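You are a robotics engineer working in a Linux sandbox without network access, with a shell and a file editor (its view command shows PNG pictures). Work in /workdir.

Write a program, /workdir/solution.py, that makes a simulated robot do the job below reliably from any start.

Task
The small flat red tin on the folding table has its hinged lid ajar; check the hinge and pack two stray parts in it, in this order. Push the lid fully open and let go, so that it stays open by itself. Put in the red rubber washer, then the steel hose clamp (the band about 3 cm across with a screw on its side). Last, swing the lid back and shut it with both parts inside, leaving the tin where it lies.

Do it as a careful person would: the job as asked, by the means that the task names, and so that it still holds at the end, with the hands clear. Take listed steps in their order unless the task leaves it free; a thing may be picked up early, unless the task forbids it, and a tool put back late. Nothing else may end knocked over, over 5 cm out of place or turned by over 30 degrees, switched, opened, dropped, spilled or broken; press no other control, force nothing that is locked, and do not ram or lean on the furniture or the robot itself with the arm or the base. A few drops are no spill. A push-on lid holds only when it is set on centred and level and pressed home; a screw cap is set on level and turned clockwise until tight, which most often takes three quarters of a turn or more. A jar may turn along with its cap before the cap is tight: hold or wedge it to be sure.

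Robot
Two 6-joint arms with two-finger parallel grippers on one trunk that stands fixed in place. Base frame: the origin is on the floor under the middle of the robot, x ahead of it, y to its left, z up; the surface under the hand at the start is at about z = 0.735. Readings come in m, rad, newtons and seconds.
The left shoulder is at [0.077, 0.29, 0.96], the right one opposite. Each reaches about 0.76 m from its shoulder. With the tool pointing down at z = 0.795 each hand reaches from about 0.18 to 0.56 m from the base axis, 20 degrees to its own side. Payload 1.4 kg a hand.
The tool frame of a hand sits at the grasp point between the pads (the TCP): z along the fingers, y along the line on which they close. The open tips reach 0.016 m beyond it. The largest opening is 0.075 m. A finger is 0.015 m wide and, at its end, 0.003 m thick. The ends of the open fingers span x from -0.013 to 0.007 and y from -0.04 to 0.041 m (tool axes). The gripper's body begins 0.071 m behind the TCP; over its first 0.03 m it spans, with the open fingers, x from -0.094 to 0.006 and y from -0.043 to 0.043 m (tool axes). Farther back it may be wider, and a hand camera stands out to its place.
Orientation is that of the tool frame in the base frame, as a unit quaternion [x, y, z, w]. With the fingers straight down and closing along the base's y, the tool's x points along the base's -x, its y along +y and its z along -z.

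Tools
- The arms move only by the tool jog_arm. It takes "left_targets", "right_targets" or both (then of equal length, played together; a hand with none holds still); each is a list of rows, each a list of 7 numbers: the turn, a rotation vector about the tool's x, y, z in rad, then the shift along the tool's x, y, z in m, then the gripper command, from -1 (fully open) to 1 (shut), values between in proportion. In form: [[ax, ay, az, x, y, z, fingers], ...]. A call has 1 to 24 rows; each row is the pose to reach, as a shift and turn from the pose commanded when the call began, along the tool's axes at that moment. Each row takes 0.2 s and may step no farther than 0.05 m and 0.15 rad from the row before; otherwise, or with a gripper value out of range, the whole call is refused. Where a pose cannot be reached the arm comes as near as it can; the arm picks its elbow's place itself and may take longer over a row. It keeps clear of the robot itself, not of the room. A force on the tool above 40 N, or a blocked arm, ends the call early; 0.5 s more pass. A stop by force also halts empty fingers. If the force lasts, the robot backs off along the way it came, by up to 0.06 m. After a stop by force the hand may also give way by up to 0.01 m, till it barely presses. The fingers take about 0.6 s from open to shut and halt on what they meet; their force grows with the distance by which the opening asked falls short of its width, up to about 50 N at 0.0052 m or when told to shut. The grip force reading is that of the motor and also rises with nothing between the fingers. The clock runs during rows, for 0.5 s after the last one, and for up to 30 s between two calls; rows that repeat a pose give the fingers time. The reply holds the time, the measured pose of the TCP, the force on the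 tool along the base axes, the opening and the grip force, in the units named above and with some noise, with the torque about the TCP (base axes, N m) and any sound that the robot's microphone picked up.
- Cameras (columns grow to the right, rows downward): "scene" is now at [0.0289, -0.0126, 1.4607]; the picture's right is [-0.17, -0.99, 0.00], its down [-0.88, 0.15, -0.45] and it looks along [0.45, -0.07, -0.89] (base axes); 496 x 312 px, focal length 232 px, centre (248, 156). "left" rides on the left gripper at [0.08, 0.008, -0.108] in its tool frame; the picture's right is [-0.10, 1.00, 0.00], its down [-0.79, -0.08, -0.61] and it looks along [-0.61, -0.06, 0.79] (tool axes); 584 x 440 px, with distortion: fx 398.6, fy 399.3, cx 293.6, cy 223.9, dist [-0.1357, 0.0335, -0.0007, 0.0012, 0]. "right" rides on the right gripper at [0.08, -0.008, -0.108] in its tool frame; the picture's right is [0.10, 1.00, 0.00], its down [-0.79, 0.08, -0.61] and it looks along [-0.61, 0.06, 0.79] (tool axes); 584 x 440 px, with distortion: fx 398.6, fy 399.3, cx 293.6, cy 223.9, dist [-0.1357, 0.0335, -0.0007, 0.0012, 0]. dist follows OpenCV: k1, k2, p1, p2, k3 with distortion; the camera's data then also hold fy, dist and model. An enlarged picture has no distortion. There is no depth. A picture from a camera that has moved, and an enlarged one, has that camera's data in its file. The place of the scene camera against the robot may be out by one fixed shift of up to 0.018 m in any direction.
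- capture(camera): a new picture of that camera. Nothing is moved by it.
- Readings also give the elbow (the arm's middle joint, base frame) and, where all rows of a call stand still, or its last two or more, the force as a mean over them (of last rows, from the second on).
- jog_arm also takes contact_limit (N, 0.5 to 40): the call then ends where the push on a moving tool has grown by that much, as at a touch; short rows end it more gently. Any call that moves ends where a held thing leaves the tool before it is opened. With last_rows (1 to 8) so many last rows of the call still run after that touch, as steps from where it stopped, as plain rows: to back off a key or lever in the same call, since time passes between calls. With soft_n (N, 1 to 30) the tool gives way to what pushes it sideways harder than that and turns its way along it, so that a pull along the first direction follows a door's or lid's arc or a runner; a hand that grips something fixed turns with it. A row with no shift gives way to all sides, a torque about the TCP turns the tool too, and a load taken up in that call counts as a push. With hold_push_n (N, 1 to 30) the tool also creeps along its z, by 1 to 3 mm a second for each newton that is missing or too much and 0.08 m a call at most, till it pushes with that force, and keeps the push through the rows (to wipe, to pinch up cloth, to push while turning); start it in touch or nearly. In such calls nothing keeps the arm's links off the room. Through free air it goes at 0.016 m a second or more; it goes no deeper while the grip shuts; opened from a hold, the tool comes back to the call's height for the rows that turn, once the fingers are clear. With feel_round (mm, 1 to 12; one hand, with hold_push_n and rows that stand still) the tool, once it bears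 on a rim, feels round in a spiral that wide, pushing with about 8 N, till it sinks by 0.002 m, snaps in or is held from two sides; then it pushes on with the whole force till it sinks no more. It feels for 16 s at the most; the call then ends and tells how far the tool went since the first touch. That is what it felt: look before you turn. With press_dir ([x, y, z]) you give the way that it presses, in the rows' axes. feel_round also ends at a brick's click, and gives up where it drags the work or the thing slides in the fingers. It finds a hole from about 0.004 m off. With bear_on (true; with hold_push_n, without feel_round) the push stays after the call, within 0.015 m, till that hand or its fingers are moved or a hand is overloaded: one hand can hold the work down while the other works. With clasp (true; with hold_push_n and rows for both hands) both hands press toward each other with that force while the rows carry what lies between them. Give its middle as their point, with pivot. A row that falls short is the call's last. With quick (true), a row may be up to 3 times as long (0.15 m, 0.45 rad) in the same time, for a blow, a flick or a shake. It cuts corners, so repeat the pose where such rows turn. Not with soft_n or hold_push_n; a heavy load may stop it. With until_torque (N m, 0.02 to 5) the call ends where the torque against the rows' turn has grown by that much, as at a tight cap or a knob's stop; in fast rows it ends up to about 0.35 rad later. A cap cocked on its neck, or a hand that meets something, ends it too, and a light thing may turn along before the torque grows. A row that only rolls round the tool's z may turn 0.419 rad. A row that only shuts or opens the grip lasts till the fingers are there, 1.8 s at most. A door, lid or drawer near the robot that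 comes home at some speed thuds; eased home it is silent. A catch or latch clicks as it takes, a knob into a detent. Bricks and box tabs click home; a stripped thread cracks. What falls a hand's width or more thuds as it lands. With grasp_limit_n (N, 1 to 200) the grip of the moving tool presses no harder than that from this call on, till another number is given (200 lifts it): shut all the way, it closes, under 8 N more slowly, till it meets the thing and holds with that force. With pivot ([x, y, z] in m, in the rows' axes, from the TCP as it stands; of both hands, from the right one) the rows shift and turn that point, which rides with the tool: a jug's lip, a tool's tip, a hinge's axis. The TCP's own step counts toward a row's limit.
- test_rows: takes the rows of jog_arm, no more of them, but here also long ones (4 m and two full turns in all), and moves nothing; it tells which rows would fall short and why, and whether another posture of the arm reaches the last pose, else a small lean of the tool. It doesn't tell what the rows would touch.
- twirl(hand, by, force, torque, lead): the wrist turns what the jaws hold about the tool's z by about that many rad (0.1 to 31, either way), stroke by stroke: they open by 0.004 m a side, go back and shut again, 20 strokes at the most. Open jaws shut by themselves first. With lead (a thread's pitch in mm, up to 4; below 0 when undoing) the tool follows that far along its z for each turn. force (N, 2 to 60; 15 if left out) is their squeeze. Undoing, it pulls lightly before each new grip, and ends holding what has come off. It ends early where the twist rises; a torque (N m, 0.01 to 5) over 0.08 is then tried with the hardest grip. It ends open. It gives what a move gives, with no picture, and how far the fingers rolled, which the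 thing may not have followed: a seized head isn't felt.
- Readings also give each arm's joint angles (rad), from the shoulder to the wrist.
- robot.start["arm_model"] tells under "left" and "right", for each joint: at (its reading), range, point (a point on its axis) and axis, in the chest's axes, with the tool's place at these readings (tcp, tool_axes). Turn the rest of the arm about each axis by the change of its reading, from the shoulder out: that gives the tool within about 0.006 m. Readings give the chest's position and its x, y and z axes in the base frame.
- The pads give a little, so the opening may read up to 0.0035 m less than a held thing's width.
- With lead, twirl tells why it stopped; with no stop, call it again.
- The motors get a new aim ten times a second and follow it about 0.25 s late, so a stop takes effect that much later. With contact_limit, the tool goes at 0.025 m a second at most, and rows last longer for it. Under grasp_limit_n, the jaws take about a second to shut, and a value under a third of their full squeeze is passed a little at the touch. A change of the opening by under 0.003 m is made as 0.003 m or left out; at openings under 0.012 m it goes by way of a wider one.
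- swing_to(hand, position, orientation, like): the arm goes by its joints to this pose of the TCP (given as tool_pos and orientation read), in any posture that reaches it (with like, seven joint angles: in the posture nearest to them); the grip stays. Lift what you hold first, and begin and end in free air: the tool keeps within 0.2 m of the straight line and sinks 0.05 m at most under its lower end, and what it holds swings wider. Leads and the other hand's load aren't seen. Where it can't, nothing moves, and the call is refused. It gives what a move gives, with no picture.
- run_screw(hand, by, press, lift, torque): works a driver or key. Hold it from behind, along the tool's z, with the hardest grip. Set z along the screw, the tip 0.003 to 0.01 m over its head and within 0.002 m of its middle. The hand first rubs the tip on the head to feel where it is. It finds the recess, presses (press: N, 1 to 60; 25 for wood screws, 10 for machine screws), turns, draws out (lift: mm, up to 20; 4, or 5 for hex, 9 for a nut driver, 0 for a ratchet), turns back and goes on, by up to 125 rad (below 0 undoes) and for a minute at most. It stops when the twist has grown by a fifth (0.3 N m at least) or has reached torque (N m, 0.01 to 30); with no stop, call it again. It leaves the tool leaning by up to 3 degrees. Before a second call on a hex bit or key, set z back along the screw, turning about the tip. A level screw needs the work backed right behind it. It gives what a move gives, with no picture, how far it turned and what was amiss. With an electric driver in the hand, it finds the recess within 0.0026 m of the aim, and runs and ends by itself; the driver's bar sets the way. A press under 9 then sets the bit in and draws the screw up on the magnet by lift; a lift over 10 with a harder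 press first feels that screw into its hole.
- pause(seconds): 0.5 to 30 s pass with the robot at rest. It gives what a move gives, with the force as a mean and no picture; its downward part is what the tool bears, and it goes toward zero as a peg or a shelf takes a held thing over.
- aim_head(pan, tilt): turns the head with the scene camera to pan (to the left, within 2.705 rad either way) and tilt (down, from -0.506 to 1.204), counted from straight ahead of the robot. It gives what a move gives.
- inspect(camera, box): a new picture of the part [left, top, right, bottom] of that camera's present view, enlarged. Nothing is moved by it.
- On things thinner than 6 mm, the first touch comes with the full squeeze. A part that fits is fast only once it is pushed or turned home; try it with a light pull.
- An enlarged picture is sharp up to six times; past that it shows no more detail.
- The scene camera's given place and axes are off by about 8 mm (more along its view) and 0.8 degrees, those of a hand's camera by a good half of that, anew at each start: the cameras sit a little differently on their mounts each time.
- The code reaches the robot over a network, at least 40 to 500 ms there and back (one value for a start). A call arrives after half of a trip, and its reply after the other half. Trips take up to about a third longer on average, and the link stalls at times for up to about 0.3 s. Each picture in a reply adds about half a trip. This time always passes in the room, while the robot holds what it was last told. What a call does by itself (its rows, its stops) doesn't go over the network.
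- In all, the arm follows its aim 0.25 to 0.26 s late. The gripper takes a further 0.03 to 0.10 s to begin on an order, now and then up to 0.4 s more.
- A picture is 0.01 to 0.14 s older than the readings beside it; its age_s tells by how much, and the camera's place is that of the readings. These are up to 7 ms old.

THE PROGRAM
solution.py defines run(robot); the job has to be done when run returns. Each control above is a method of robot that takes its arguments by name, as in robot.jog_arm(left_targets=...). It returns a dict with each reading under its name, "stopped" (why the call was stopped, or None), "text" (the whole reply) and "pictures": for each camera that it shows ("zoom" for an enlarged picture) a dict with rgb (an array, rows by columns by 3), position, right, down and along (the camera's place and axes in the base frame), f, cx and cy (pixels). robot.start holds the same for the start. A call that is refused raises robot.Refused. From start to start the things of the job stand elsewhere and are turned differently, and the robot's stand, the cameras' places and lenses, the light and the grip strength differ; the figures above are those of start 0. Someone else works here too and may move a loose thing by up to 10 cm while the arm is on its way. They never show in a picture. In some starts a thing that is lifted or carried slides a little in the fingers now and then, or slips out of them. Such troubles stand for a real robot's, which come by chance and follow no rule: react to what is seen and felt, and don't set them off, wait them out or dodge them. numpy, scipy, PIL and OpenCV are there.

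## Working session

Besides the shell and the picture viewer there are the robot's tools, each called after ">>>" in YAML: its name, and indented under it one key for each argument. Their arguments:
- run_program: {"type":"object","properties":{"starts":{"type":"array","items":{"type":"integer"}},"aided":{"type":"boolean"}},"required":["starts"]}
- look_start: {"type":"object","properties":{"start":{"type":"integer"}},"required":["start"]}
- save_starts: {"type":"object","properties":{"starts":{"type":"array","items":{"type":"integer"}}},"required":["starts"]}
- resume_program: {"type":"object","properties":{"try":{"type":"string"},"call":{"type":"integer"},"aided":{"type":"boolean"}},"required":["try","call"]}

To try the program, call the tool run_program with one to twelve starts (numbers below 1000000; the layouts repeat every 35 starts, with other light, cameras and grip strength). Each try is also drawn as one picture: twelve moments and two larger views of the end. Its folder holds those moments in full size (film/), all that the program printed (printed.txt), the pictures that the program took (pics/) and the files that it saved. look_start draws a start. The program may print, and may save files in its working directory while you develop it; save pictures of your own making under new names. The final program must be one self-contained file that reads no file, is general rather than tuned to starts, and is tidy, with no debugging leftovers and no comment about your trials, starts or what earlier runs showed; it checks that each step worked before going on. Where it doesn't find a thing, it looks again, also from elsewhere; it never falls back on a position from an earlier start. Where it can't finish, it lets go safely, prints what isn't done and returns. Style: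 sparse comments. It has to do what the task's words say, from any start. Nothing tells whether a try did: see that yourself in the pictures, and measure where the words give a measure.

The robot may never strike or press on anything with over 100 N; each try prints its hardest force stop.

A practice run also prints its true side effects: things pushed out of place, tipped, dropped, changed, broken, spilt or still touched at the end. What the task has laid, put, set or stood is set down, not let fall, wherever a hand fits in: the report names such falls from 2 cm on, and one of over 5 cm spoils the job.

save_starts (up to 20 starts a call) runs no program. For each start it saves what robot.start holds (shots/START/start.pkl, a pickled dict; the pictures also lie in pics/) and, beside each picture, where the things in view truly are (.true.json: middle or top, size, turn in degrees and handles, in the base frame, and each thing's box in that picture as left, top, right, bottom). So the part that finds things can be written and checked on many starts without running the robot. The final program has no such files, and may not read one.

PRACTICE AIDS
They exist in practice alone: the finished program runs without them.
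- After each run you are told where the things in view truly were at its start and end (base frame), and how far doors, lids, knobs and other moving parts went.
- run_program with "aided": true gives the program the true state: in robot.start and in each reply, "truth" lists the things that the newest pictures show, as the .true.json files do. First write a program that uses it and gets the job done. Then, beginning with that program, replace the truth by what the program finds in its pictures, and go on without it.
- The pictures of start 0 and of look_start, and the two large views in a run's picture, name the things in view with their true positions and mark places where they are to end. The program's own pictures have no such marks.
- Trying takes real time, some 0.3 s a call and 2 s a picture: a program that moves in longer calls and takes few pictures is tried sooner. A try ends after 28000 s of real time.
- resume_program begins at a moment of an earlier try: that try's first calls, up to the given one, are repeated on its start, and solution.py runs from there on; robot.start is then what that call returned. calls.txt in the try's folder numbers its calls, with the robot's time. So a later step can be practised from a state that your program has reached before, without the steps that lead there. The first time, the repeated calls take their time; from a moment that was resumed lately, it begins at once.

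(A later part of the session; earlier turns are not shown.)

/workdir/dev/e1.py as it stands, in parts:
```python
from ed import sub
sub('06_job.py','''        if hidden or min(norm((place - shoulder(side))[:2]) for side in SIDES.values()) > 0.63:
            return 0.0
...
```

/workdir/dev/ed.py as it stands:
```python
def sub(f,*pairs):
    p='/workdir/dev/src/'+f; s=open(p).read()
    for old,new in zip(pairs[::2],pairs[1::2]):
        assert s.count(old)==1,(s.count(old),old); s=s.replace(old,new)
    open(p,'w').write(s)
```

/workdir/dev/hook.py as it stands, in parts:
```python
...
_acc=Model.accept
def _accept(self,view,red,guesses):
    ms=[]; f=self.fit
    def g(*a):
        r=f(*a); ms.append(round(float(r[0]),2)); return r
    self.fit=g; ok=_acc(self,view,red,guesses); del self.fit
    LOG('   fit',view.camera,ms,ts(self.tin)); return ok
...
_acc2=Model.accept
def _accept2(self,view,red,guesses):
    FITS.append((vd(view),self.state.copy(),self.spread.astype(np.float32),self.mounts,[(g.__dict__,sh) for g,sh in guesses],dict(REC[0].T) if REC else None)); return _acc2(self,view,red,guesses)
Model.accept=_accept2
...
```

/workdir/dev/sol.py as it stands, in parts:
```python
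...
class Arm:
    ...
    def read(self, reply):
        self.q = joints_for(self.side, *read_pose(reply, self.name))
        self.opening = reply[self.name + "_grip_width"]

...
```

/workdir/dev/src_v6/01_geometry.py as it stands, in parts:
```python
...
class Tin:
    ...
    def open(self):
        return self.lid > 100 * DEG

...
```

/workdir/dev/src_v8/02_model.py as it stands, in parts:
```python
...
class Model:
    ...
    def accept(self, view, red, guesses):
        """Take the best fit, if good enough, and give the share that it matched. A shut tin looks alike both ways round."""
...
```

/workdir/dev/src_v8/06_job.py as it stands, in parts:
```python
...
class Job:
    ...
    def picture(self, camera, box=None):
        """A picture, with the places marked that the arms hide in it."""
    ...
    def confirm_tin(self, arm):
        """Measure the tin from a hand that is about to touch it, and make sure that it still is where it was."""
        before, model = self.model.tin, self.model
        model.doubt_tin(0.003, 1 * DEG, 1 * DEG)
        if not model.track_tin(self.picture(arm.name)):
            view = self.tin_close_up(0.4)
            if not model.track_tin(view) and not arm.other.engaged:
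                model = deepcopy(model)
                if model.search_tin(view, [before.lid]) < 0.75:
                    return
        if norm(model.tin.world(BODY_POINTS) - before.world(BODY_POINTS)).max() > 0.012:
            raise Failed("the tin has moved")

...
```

```bash
cd /workdir/dev; grep -n '^   fit' ../runs/036_start199/log.txt | awk '{print NR-1, $0}' | sed -n 18,26p; python h3.py 036_start199:20 036_start199:21; sed -n 140,300p src/02_model.py
```

```text
17 27:   fit scene [1.0] (0.3807 -0.0368 yaw -4.8 lid 44.4)
18 28:   fit scene [0.99, 0.99] (0.3782 -0.0359 yaw -3.8 lid 129.5)
19 30:   fit scene [0.99, 0.99] (0.3779 -0.0358 yaw -3.8 lid 129.5)
20 37:   fit left [0.81, 0.81] (0.3815 -0.0419 yaw -2.8 lid 130.0)
21 40:   fit left [0.64, 0.64] (0.3801 -0.0309 yaw -4.1 lid 125.6)
22 43:   fit scene [0.99, 0.99] (0.3787 -0.0348 yaw -3.7 lid 129.6)
23 50:   fit left [1.0, 1.0] (0.3805 -0.0335 yaw -4.2 lid 130.0)
24 53:   fit left [0.81, 0.81] (0.3789 -0.0372 yaw -3.7 lid 130.0)
25 55:   fit scene [0.99, 0.99] (0.3787 -0.0364 yaw -3.8 lid 129.8)
    reach = int(reach / 3)
    window = cv2.warpAffine(patches, np.c_[np.eye(2), reach - low], tuple(map(int, size + 2 * reach)), borderValue=0.4)
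    score = cv2.matchTemplate(window, shape / shape.sum() - border / border.sum(), cv2.TM_CCORR)
    _, best, _, at = cv2.minMaxLoc(score)
    return best, (np.array(at) - reach) * 3.0


class Model:
    """A Kalman filter over the errors of both arms and the head camera, and the tin's pose."""
    # An arm: joint offsets, shift and turn of its shoulder, turn and shift of its camera.
    ARM_SPREAD = np.r_[np.array([0.3, 0.3, 0.6, 3.6, 3.0, 2.4]) * DEG, np.repeat([0.01, 0.7 * DEG, 0.4 * DEG, 0.004], 3)]
    SLOTS = {"left": np.arange(18), "right": np.arange(18, 36), "scene": np.arange(36, 42), "tin": np.arange(42, 46)}

    def __init__(self, start):
        self.forget()
        self.mounts = {}
        for name in SIDES:
            view, (p, R) = View.of(name, start["pictures"][name]), read_pose(start, name)
            self.mounts[name] = R.T @ (view.position - p), R.T @ view.axes

    def forget(self):
        self.state = np.zeros(46)
        self.spread = np.diag(np.r_[self.ARM_SPREAD, self.ARM_SPREAD, [0.016] * 3, [0.8 * DEG] * 3, [1.0] * 4] ** 2)

    @property
    def tin(self):
        return Tin(*self.state[self.SLOTS["tin"]])

    def doubt_tin(self, shift, yaw, lid):
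        self.spread[self.SLOTS["tin"], self.SLOTS["tin"]] += np.array([shift, shift, yaw, lid]) ** 2

    def true_links(self, name, q, state=None):
        errors, base = (self.state if state is None else state)[self.SLOTS[name]], shoulder(SIDES[name])
        p, R, chain = links(SIDES[name], q + errors[:6])
        tilt, shift = turn(errors[9:12]), base + errors[6:9]
        return (p - base) @ tilt.T + shift, tilt @ R, (chain - base) @ tilt.T + shift

    def joints(self, name, p, R):
        errors, base = self.state[self.SLOTS[name]], shoulder(SIDES[name])
        tilt = turn(errors[9:12])
        return joints_for(SIDES[name], (p - base - errors[6:9]) @ tilt + base, tilt.T @ R) - errors[:6]

    def balls(self, name, q):
        return arm_balls(*self.true_links(name, q))

    def arm_gaps(self, name, postures, other, runs):
        """The least gap between each posture of one arm and each run of the other: truly, or as the robot reckons it."""
        as_read = ball_gaps(arm_balls(*links(SIDES[name], postures)), arm_balls(*links(SIDES[other], runs)), GUARD_RADII)
        return np.minimum(as_read, ball_gaps(self.balls(name, postures), self.balls(other, runs), BALL_RADII))

    def corrected(self, view, state=None):
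        errors = (self.state if state is None else state)[self.SLOTS[view.camera]]
        if view.camera == "scene":
            return replace(view, position=view.position + errors[:3], axes=view.axes @ turn(errors[3:]))
        place, axes = self.mounts[view.camera]
        R = view.axes @ axes.T
        p, R, _ = self.true_links(view.camera, joints_for(SIDES[view.camera], view.position - R @ place, R), state)
        twist = turn(errors[12:15])
        return replace(view, position=p + R @ (TIP * UP + twist @ (place + errors[15:] - TIP * UP)), axes=R @ twist @ axes)

    def learn_mount(self, views):
        name = views[0].camera
        place, axes = self.mounts[name]
        offset = fingertip_offset(replace(views[0], position=place, axes=axes, rgb=np.max([v.rgb for v in views], 0)))
        if offset is not None:
            slots = self.SLOTS[name][15:]
            gain = self.spread[:, slots] @ np.linalg.inv(self.spread[np.ix_(slots, slots)] + np.eye(3) * 0.0007**2)
            self.state = self.state + gain @ (offset - self.state[slots])
            self.spread = self.spread - gain @ self.spread[slots]

    def fit(self, view, red, guess, shift):
        """Fit the tin's outline, starting from a guess shifted in the picture: share matched, state, spread."""
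        slack = np.repeat([0.003 * norm(self.corrected(view).position - guess.origin), 0.15 * DEG], 3)
        prior = np.r_[self.state, np.zeros(6)]
        prior[self.SLOTS["tin"][2]] += 2 * np.pi * round((guess.yaw - self.tin.yaw) / (2 * np.pi))
        stiffness = np.diag(np.r_[np.zeros(46), slack**-2])
        stiffness[:46, :46] = np.linalg.inv(self.spread)
        x = prior.copy()
        x[self.SLOTS["tin"]] = guess.x, guess.y, guess.yaw, guess.lid
        free = np.r_[self.SLOTS[view.camera], self.SLOTS["tin"], 46:52]

        def setting(x):
            seen = self.corrected(view, x)
            seen = replace(seen, position=seen.position + x[46:49], axes=seen.axes @ turn(x[49:]))
            return seen, Tin(*x[self.SLOTS["tin"]])

        def pixels_at(x):
            seen, tin = setting(x)
            return seen.project(weights @ tin.corners())

        for reach in (0, 14, 10, 7, 5, 3, 3):
            weights, normals = outline(*setting(x))
            pixels = pixels_at(x)
            found, good = red_edges(red, pixels, normals, reach) if reach else (pixels + shift, 1)
            shown = view.shows(found + 3 * normals) & view.shows(found - 3 * normals)
            if shown.sum() < 40:
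                return 0.0, None, None
            slopes = np.zeros((len(pixels), 52))
            nudged = np.array([pixels_at(x + 1e-5 * step) for step in np.eye(52)[free]])
            slopes[:, free] = dot(nudged - pixels, normals).T / 1e-5
            miss, step = dot(found - pixels, normals), np.zeros(52)
            for scale in (2.0, 1.0, 0.5, 0.25):
                left = miss - slopes @ step
                trust = good * shown / (1 + (left / max(scale * reach, 0.7)) ** 2) if reach else shown / 50
                information = stiffness + slopes.T @ (slopes * trust[:, None])
                step = np.linalg.solve(information, slopes.T @ (trust * miss) - stiffness @ (x - prior))
            x = x + step
        matched = ((good > 0) & (good * (miss - slopes @ step) ** 2 < 1.5))[shown].mean()
        plausible = (x - prior) @ stiffness @ (x - prior) < 45
        return matched * plausible, x[:46], np.linalg.inv(information)[:46, :46]

    def accept(self, view, red, guesses):
        """Take the best fit, if good enough, and give the share that it matched. A shut tin looks alike both ways round."""
        fits = [(*self.fit(view, red, guess, shift), np.cos(guess.yaw - self.tin.yaw)) for guess, shift in guesses]
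        matched, state, spread, _ = max(fits, key=lambda fit: fit[0] + 0.02 * fit[3], default=(0.0,) * 4)
        if matched < 0.6:
            return 0.0
        self.state, self.spread = np.r_[state[:-1], np.clip(state[-1], 0, FULLY_OPEN)], spread
        return matched

    def track_tin(self, view):
        """Update from a picture of the tin near where it is believed to be."""
        seen, red, tin = self.corrected(view), redness(balanced(view.rgb, 0.8)), self.tin
        patches, doubt = red_patches(view, red), 2 * np.sqrt(self.spread[-1, -1])
        lids = [tin.lid] + [lid for lid in np.arange(0, 131, 10) * DEG if abs(lid - tin.lid) < doubt]
        matches = [(*match_silhouette(seen, patches, replace(tin, lid=lid), 110), lid) for lid in lids]
        matches.sort(key=lambda match: -match[0])
        return self.accept(view, red, [(replace(tin, lid=lid), shift) for _, shift, lid in matches[:2]])

    def search_tin(self, view, lids):
        """Try every red patch of the right size as the tin, turned any way."""
        seen, red = self.corrected(view), redness(balanced(view.rgb, 0.8))
        patches = red_patches(view, red)
        thick = cv2.morphologyEx(np.uint8(patches > 0.6), cv2.MORPH_OPEN, np.ones((3, 3), np.uint8))
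        _, _, boxes, middles = cv2.connectedComponentsWithStats(thick)
        matches = []
        for box, middle in zip(boxes[1:], middles[1:] * 3 + 1):
            spot = seen.on_plane(middle, TABLE + 0.025)
            scale = seen.lens[0, 0] / seen.depth(spot)
            if box[4] * 9 / scale**2 < 0.002 or norm(spot[:2]) > 0.7:
                continue
            for yaw, lid in product(np.arange(0, 360, 10) * DEG, lids):
                score, shift = match_silhouette(seen, patches, Tin(*spot[:2], yaw, lid), 0.08 * scale)
                matches.append((score, Tin(*seen.on_plane(middle + shift, spot[2])[:2], yaw, lid)))
        guesses = []
        for _, tin in sorted(matches, key=lambda match: -match[0]):
            if len(guesses) < 6 and all(norm(tin.corners() - other.corners()).max() > 0.035 for other, _ in guesses):
                guesses.append((tin, np.zeros(2)))
        before = self.spread.copy()
        self.doubt_tin(1.0, 4.0, 1.0)
        matched = self.accept(view, red, guesses)
        if not matched:
            self.spread = before
        return matched
```

View /workdir/dev/v.png

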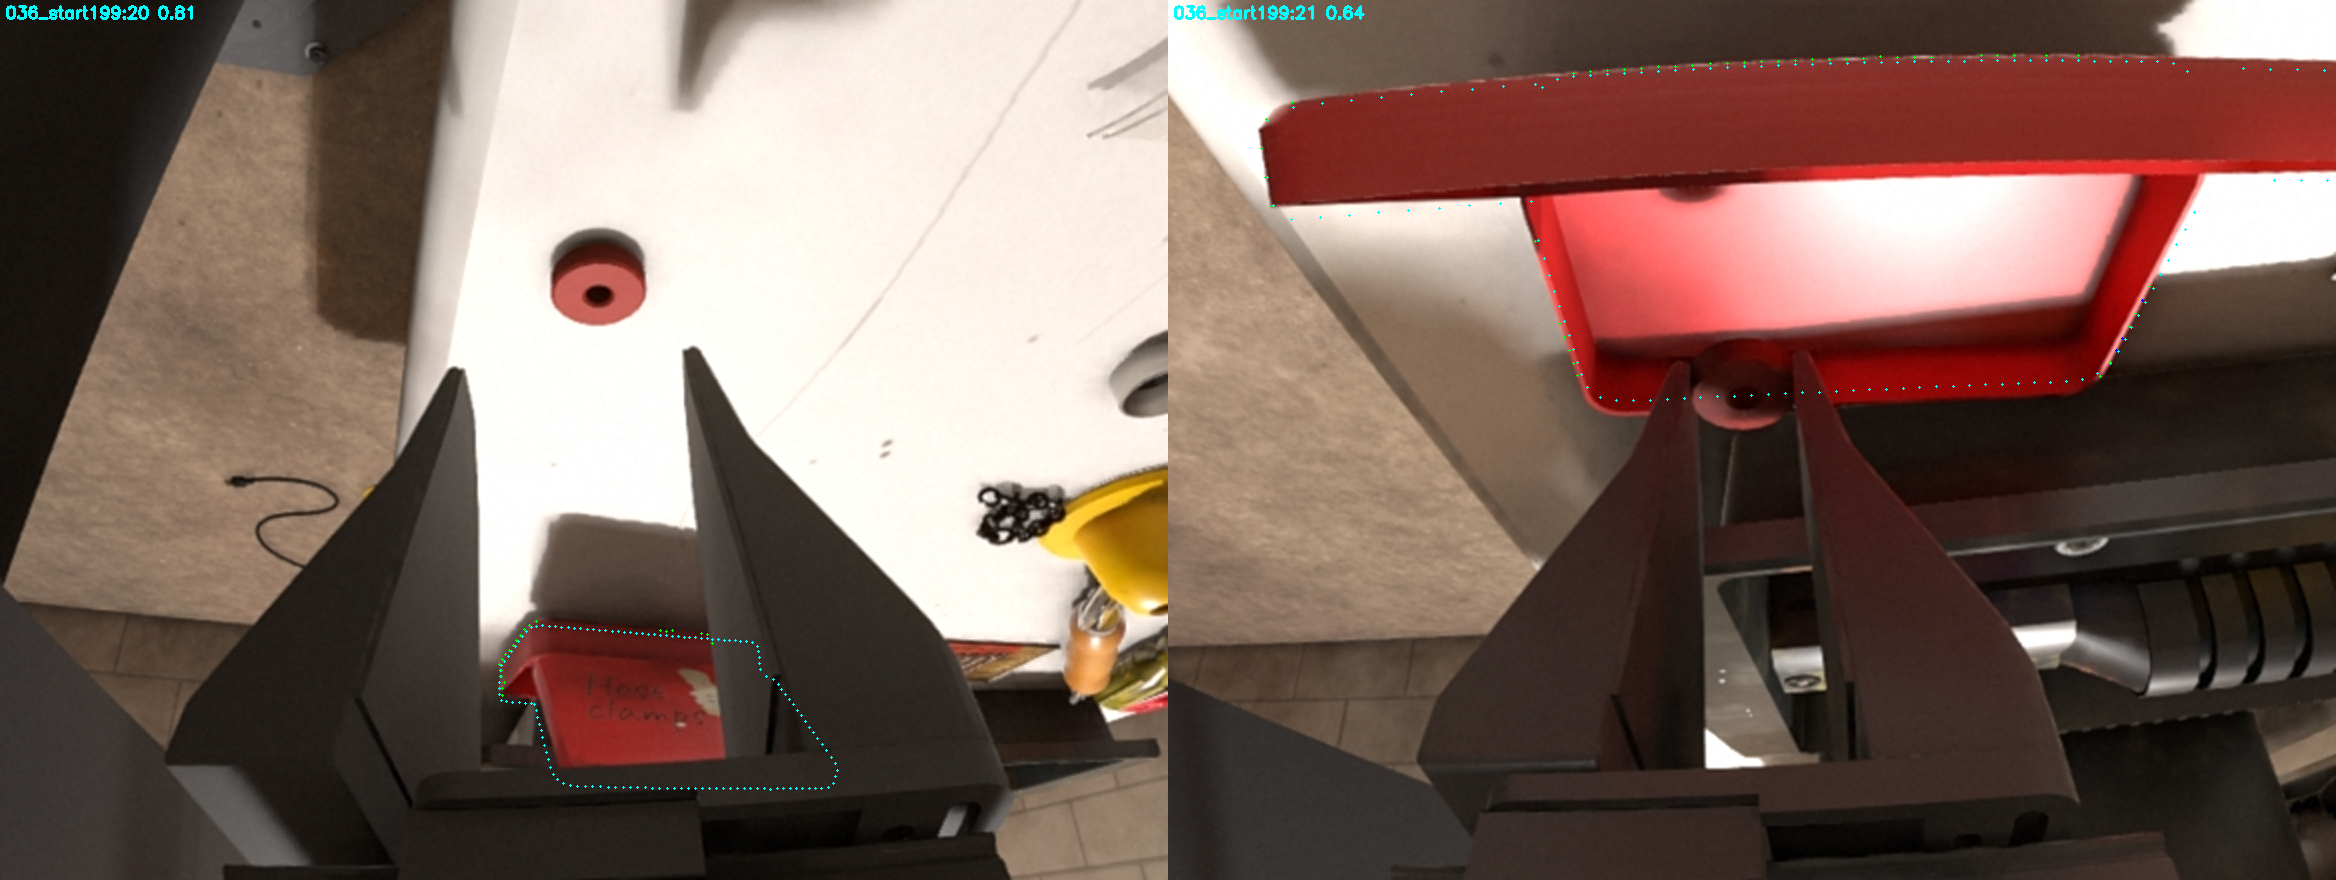

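```bash
cd /workdir/dev; cat > t33.py <<'E'
import glob,re,sys,numpy as np
rows=[]
num=r'\((-?[\d.]+) (-?[\d.]+) yaw (-?[\d.]+) lid (-?[\d.]+)\)'
for d in sorted(glob.glob('/workdir/runs/03[2-9]_*')):
    try: L=open(d+'/log.txt').read().split('\n')
    except Exception: continue
    n=0;k=-1
    for i,l in enumerate(L):
        if l.startswith('   fit'): k+=1
        if l.startswith('check'): n+=1; ref=np.array(re.search(num,l).groups(),float)
        elif n>=3 and re.match(r'   fit (left|right)',l):
            m=max(eval(re.search(r'\[.*\]',l).group())); e=np.array(re.search(num,l).groups(),float)-ref
            rows.append((m,np.hypot(*e[:2])*1e3,e[2],e[3],d.split('/')[-1],k,L[i+1][:40] if 'fit scene' in L[i+1] else ''))
A=np.array([r[:4] for r in rows])
for a,b in [(0,.6),(.6,.7),(.7,.8),(.8,.85),(.85,.9),(.9,.95),(.95,1.01)]:
    s=(A[:,0]>=a)&(A[:,0]<b); print(a,b,s.sum(),np.round(np.percentile(A[s,1],[50,90,100]),1) if s.any() else '')
for r in sorted(rows,key=lambda r:-r[1])[:25]: print('m%.2f e%.1f yaw%.1f lid%.1f'%r[:4],*r[4:])
print([r[-1][13:] for r in rows if r[0]<0.6])
E
python t33.py
```

```text
0 0.6 96 [0.  1.  5.8]
0.6 0.7 12 [3.1 5.8 6.3]
0.7 0.8 17 [2.1 3.9 4.5]
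0.8 0.85 18 [ 1.7  6.3 10.8]
0.85 0.9 24 [1.2 2.5 3. ]
0.9 0.95 54 [1.3 2.4 8.4]
0.95 1.01 236 [1.3 2.6 9. ]
m0.84 e10.8 yaw-0.3 lid0.2 034_start168 36    fit scene [0.98, 0.98] (0.3553 0.0399
m1.00 e9.0 yaw0.0 lid0.0 034_start168 33 
m1.00 e8.8 yaw-0.1 lid0.0 034_start168 35 
m0.94 e8.4 yaw0.0 lid0.0 034_start168 34 
m0.90 e7.3 yaw0.1 lid-0.1 034_start168 32 
m0.81 e7.1 yaw1.0 lid0.5 036_start199 20 
m0.64 e6.3 yaw-0.1 lid-2.9 033_start164 22 
m0.80 e5.9 yaw0.1 lid0.3 034_start181 33 
m0.65 e5.8 yaw0.0 lid-0.5 032_start140 15 
m0.00 e5.8 yaw0.0 lid-0.5 032_start140 16    fit scene [0.82] (0.5008 -0.0113 yaw 
m0.97 e5.5 yaw-0.1 lid0.3 033_start164 26 
m0.64 e5.4 yaw-0.3 lid-3.9 036_start199 21 
m0.98 e5.0 yaw0.4 lid-0.3 032_start140 19 
m0.51 e5.0 yaw0.4 lid-0.3 032_start140 20    fit scene [0.77] (0.5059 -0.0107 yaw 
m0.76 e4.5 yaw0.2 lid-0.2 034_start173 30 
m0.75 e4.0 yaw0.4 lid-0.1 034_start174 28 
m0.78 e3.9 yaw0.0 lid-0.5 034_start178 31 
m0.71 e3.9 yaw0.3 lid0.4 036_start183 19 
m0.95 e3.8 yaw0.2 lid-0.6 034_start168 47 
m0.61 e3.8 yaw0.0 lid-1.6 036_start201 29 
m0.84 e3.8 yaw0.1 lid-0.2 036_start168 16    fit scene [1.0, 1.0] (0.3536 0.0382 y
m0.99 e3.7 yaw0.2 lid-0.3 033_start167 20 
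m0.68 e3.6 yaw-0.2 lid-0.6 034_start173 24 
m0.83 e3.5 yaw0.1 lid0.1 034_start180 21 
m0.99 e3.5 yaw0.2 lid0.3 036_start168 24 
['[0.82] (0.5008 -0.0113 yaw ', '[0.77] (0.5059 -0.0107 yaw ', '[0.93, 0.93] (0.5033 -0.010', '[0.84] (0.5038 -0.0105 yaw ', '[1.0, 1.0] (0.4423 -0.0630 ', '[0.0, 0.0] (0.3362 -0.0370 ', '[0.96] (0.4246 -0.1423 yaw ', '[0.93] (0.4246 -0.1422 yaw ', '[1.0] (0.4247 -0.1423 yaw -', '[0.0, 0.0] (0.4221 -0.1404 ', '[1.0, 1.0] (0.4222 -0.1402 ', '[0.89, 0.89] (0.3601 -0.029', '[0.94, 0.93] (0.3947 -0.045', '[0.98] (0.4326 -0.0813 yaw ', '[0.0, 0.0] (0.4288 -0.0805 ', '[0.0, 0.0] (0.4291 -0.0807 ', '[1.0, 1.0] (0.4296 -0.0805 ', '[0.93, 0.93] (0.4582 -0.041', '[0.0, 0.0] (0.4580 -0.0408 ', '[1.0] (0.4574 -0.0407 yaw -', '[0.86, 0.86] (0.4943 -0.014', '[0.82] (0.4974 -0.0142 yaw ', '[0.96, 0.96] (0.3903 -0.020', '[0.0, 0.0] (0.3758 0.0079 y', '[0.98, 0.98] (0.4021 -0.034', '[0.0, 0.0] (0.4017 -0.0343 ', '[0.0, 0.0] (0.4034 -0.0679 ', '[1.0] (0.3804 -0.0380 yaw -', '[1.0] (0.3803 -0.0377 yaw -', '[0.92, 0.92] (0.3792 -0.034', '[0.96, 0.96] (0.3974 -0.025', '[1.0] (0.3808 -0.1344 yaw -', '[0.98, 0.98] (0.3787 -0.132', '[1.0, 1.0] (0.3789 -0.1328 ', '[0.0, 0.0] (0.3780 -0.1325 ', '[0.99, 0.99] (0.3783 -0.132', '[0.97, 0.97] (0.4096 -0.012', '[0.96] (0.3554 0.0395 yaw -', '[0.98, 0.98] (0.4162 -0.065', '[0.95, 0.95] (0.4314 -0.024', '[0.96, 0.96] (0.4051 0.0218', '[0.97, 0.97] (0.4428 -0.004', '[0.0, 0.0] (0.4428 -0.0047 ', '[0.97, 0.96] (0.4428 -0.004', '[0.97, 0.97] (0.4095 -0.014', '[0.99, 0.99] (0.3555 0.0393', '[1.0, 1.0] (0.4142 0.0227 y', '[1.0, 1.0] (0.4141 0.0229 y', '[1.0] (0.4257 -0.0877 yaw -', '[1.0] (0.4254 -0.0874 yaw -', '[0.0, 0.0] (0.4220 -0.0861 ', '[0.0, 0.0] (0.4296 0.0057 y', '[0.9] (0.5059 -0.0089 yaw -', '[0.93] (0.5074 -0.0083 yaw ',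 '[1.0] (0.5052 -0.0071 yaw -', '[0.0] (0.3552 0.0534 yaw 6.', '[0.98] (0.4273 -0.1296 yaw ', '[0.99] (0.4277 -0.1300 yaw ', '[0.99] (0.4275 -0.1296 yaw ', '[1.0, 1.0] (0.4247 -0.1282 ', '[1.0, 1.0] (0.4246 -0.1279 ', '[1.0, 1.0] (0.4250 -0.1278 ', '[0.98] (0.4262 -0.1269 yaw ', '[0.99] (0.3754 -0.0825 yaw ', '[1.0] (0.3764 -0.0824 yaw -', '[0.97, 0.97] (0.3741 -0.079', '[0.0, 0.0] (0.3639 -0.0356 ', '[0.95, 0.95] (0.3646 -0.035', '[1.0] (0.4349 -0.1318 yaw -', '[0.0, 0.0] (0.4310 -0.1300 ', '[1.0, 1.0] (0.4317 -0.1301 ', '[0.0, 0.0] (0.3969 -0.1070 ', '[0.0, 0.0] (0.3981 -0.1078 ', '[0.0, 0.0] (0.3957 -0.0449 ', '[0.93, 0.92] (0.3967 -0.043', '[0.99, 0.99] (0.3534 0.0387', '[0.86, 0.86] (0.3549 0.0556', '[1.0, 1.0] (0.3470 -0.0286 ', '[0.0, 0.0] (0.4539 -0.0312 ', '[0.0] (0.4545 -0.0317 yaw -', '[0.0, 0.0] (0.3359 -0.0347 ', '[0.95, 0.95] (0.3368 -0.034', '[0.98, 0.98] (0.3645 0.0278', '[0.88, 0.88] (0.3641 0.0270', '[0.99] (0.4230 -0.1382 yaw ', '[0.0] (0.4230 -0.1382 yaw -', '[0.96] (0.4236 -0.1389 yaw ', '[0.0, 0.0] (0.4200 -0.1374 ', '[0.93, 0.93] (0.3604 -0.026', '[0.9, 0.9] (0.3605 -0.0264 ', '[1.0] (0.3807 -0.0368 yaw -', '[0.89, 0.89] (0.3794 -0.036', '[1.0] (0.3792 -0.1312 yaw -', '[0.0, 0.0] (0.3752 -0.1274 ', '[1.0, 1.0] (0.3764 -0.1276 ', '[0.0, 0.0] (0.3757 -0.1273 ']
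```

```bash
cd /workdir/dev; python - <<'E'
from ed import sub
sub('02_model.py','def accept(self, view, red, guesses):','def accept(self, view, red, guesses, least=0.6):',
'        if matched < 0.6:\n','        if matched < least:\n',
'def track_tin(self, view):','def track_tin(self, view, least=0.6):',
'for _, shift, lid in matches[:2]])','for _, shift, lid in matches[:2]], least)')
sub('06_job.py','''        if not model.track_tin(self.picture(arm.name)):''','''        if not model.track_tin(self.picture(arm.name), least=0.85):''')
E
sed -i 's/def _accept(self,view,red,guesses):/def _accept(self,view,red,guesses,*aa):/; s/ok=_acc(self,view,red,guesses)/ok=_acc(self,view,red,guesses,*aa)/; s/def _accept2(self,view,red,guesses):/def _accept2(self,view,red,guesses,*aa):/; s/return _acc2(self,view,red,guesses)/return _acc2(self,view,red,guesses,*aa)/' hook.py
python build.py final; rm -rf src_v9; cp -r src src_v9; cd /workdir; python -c "import solution; print('ok')"; wc solution.py; grep -n -i -E 'truth|pickle|open\(|LOG|debug|start [0-9]|print\(' solution.py; grep -n '#' solution.py; awk 'length>125' solution.py; tail -22 solution.py; md5sum solution.py
```

```text
ok
 1462  9058 74992 solution.py
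346:    step = np.clip(np.log((sample(grey, tried + 2 * normal) + 15) / (sample(grey, tried - 2 * normal) + 15)), -0.3, 0.6)
540:        thick = cv2.morphologyEx(np.uint8(patches > 0.6), cv2.MORPH_OPEN, np.ones((3, 3), np.uint8))
582:    dx, dy = np.gradient(np.log(cv2.GaussianBlur(image, (0, 0), 0.8) + 20), axis=(0, 1))
656:            mask = cv2.morphologyEx(np.uint8(mask), operation, disc)
1455:            print(f"Backing off: {reason}")
1462:    print("Not done: " + ", ".join(undone) if undone else "Done: both parts are in the tin and its lid is shut.")
49:# ---------------------------------------------------------------- arm and hand geometry
58:# x, y, depth behind the fingertips, radius
65:# The robot keeps a wider berth round its wrist motors.
171:# ---------------------------------------------------------------- the tin
172:# Its frame: origin under its middle, x along the hinge, y toward the hinge.
268:# ---------------------------------------------------------------- pictures and calibration
416:    # An arm: joint offsets, shift and turn of its shoulder, turn and shift of its camera.
563:# ---------------------------------------------------------------- finding the parts
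668:        # Shadows on the table are warm in tone and never quite black.
673:        # A box's rim stands nearer to the camera than its picture falls on the table.
691:# ---------------------------------------------------------------- moving the arms
847:# ---------------------------------------------------------------- planning
1083:# ---------------------------------------------------------------- the job
1100:    # ------------------------------------------------------------ looking
1258:                # The one place left to look is under the open lid.
1273:    # ------------------------------------------------------------ the lid
1319:    # ------------------------------------------------------------ the parts
1407:    # ------------------------------------------------------------ the order of work
                arm.travel(PARKED)

    def undone(self):
        steps = [("open the lid", self.opened), *((f"put in the {part.name}", part.packed) for part in self.parts),
                 ("shut the lid", self.shut)]
        return [step for step, done in steps if not done]


def run(robot):
    job = Job(robot)
    for _ in range(24):
        try:
            job.step()
        except (Failed, robot.Refused, ValueError, cv2.error) as reason:
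            print(f"Backing off: {reason}")
            job.failures += 1
            job.retreat()
        if job.shut or job.failures == 10:
            break
    job.retreat()
    undone = job.undone()
    print("Not done: " + ", ".join(undone) if undone else "Done: both parts are in the tin and its lid is shut.")
3d5214a86e0f0b2a271a64c1995ce631  solution.py
```

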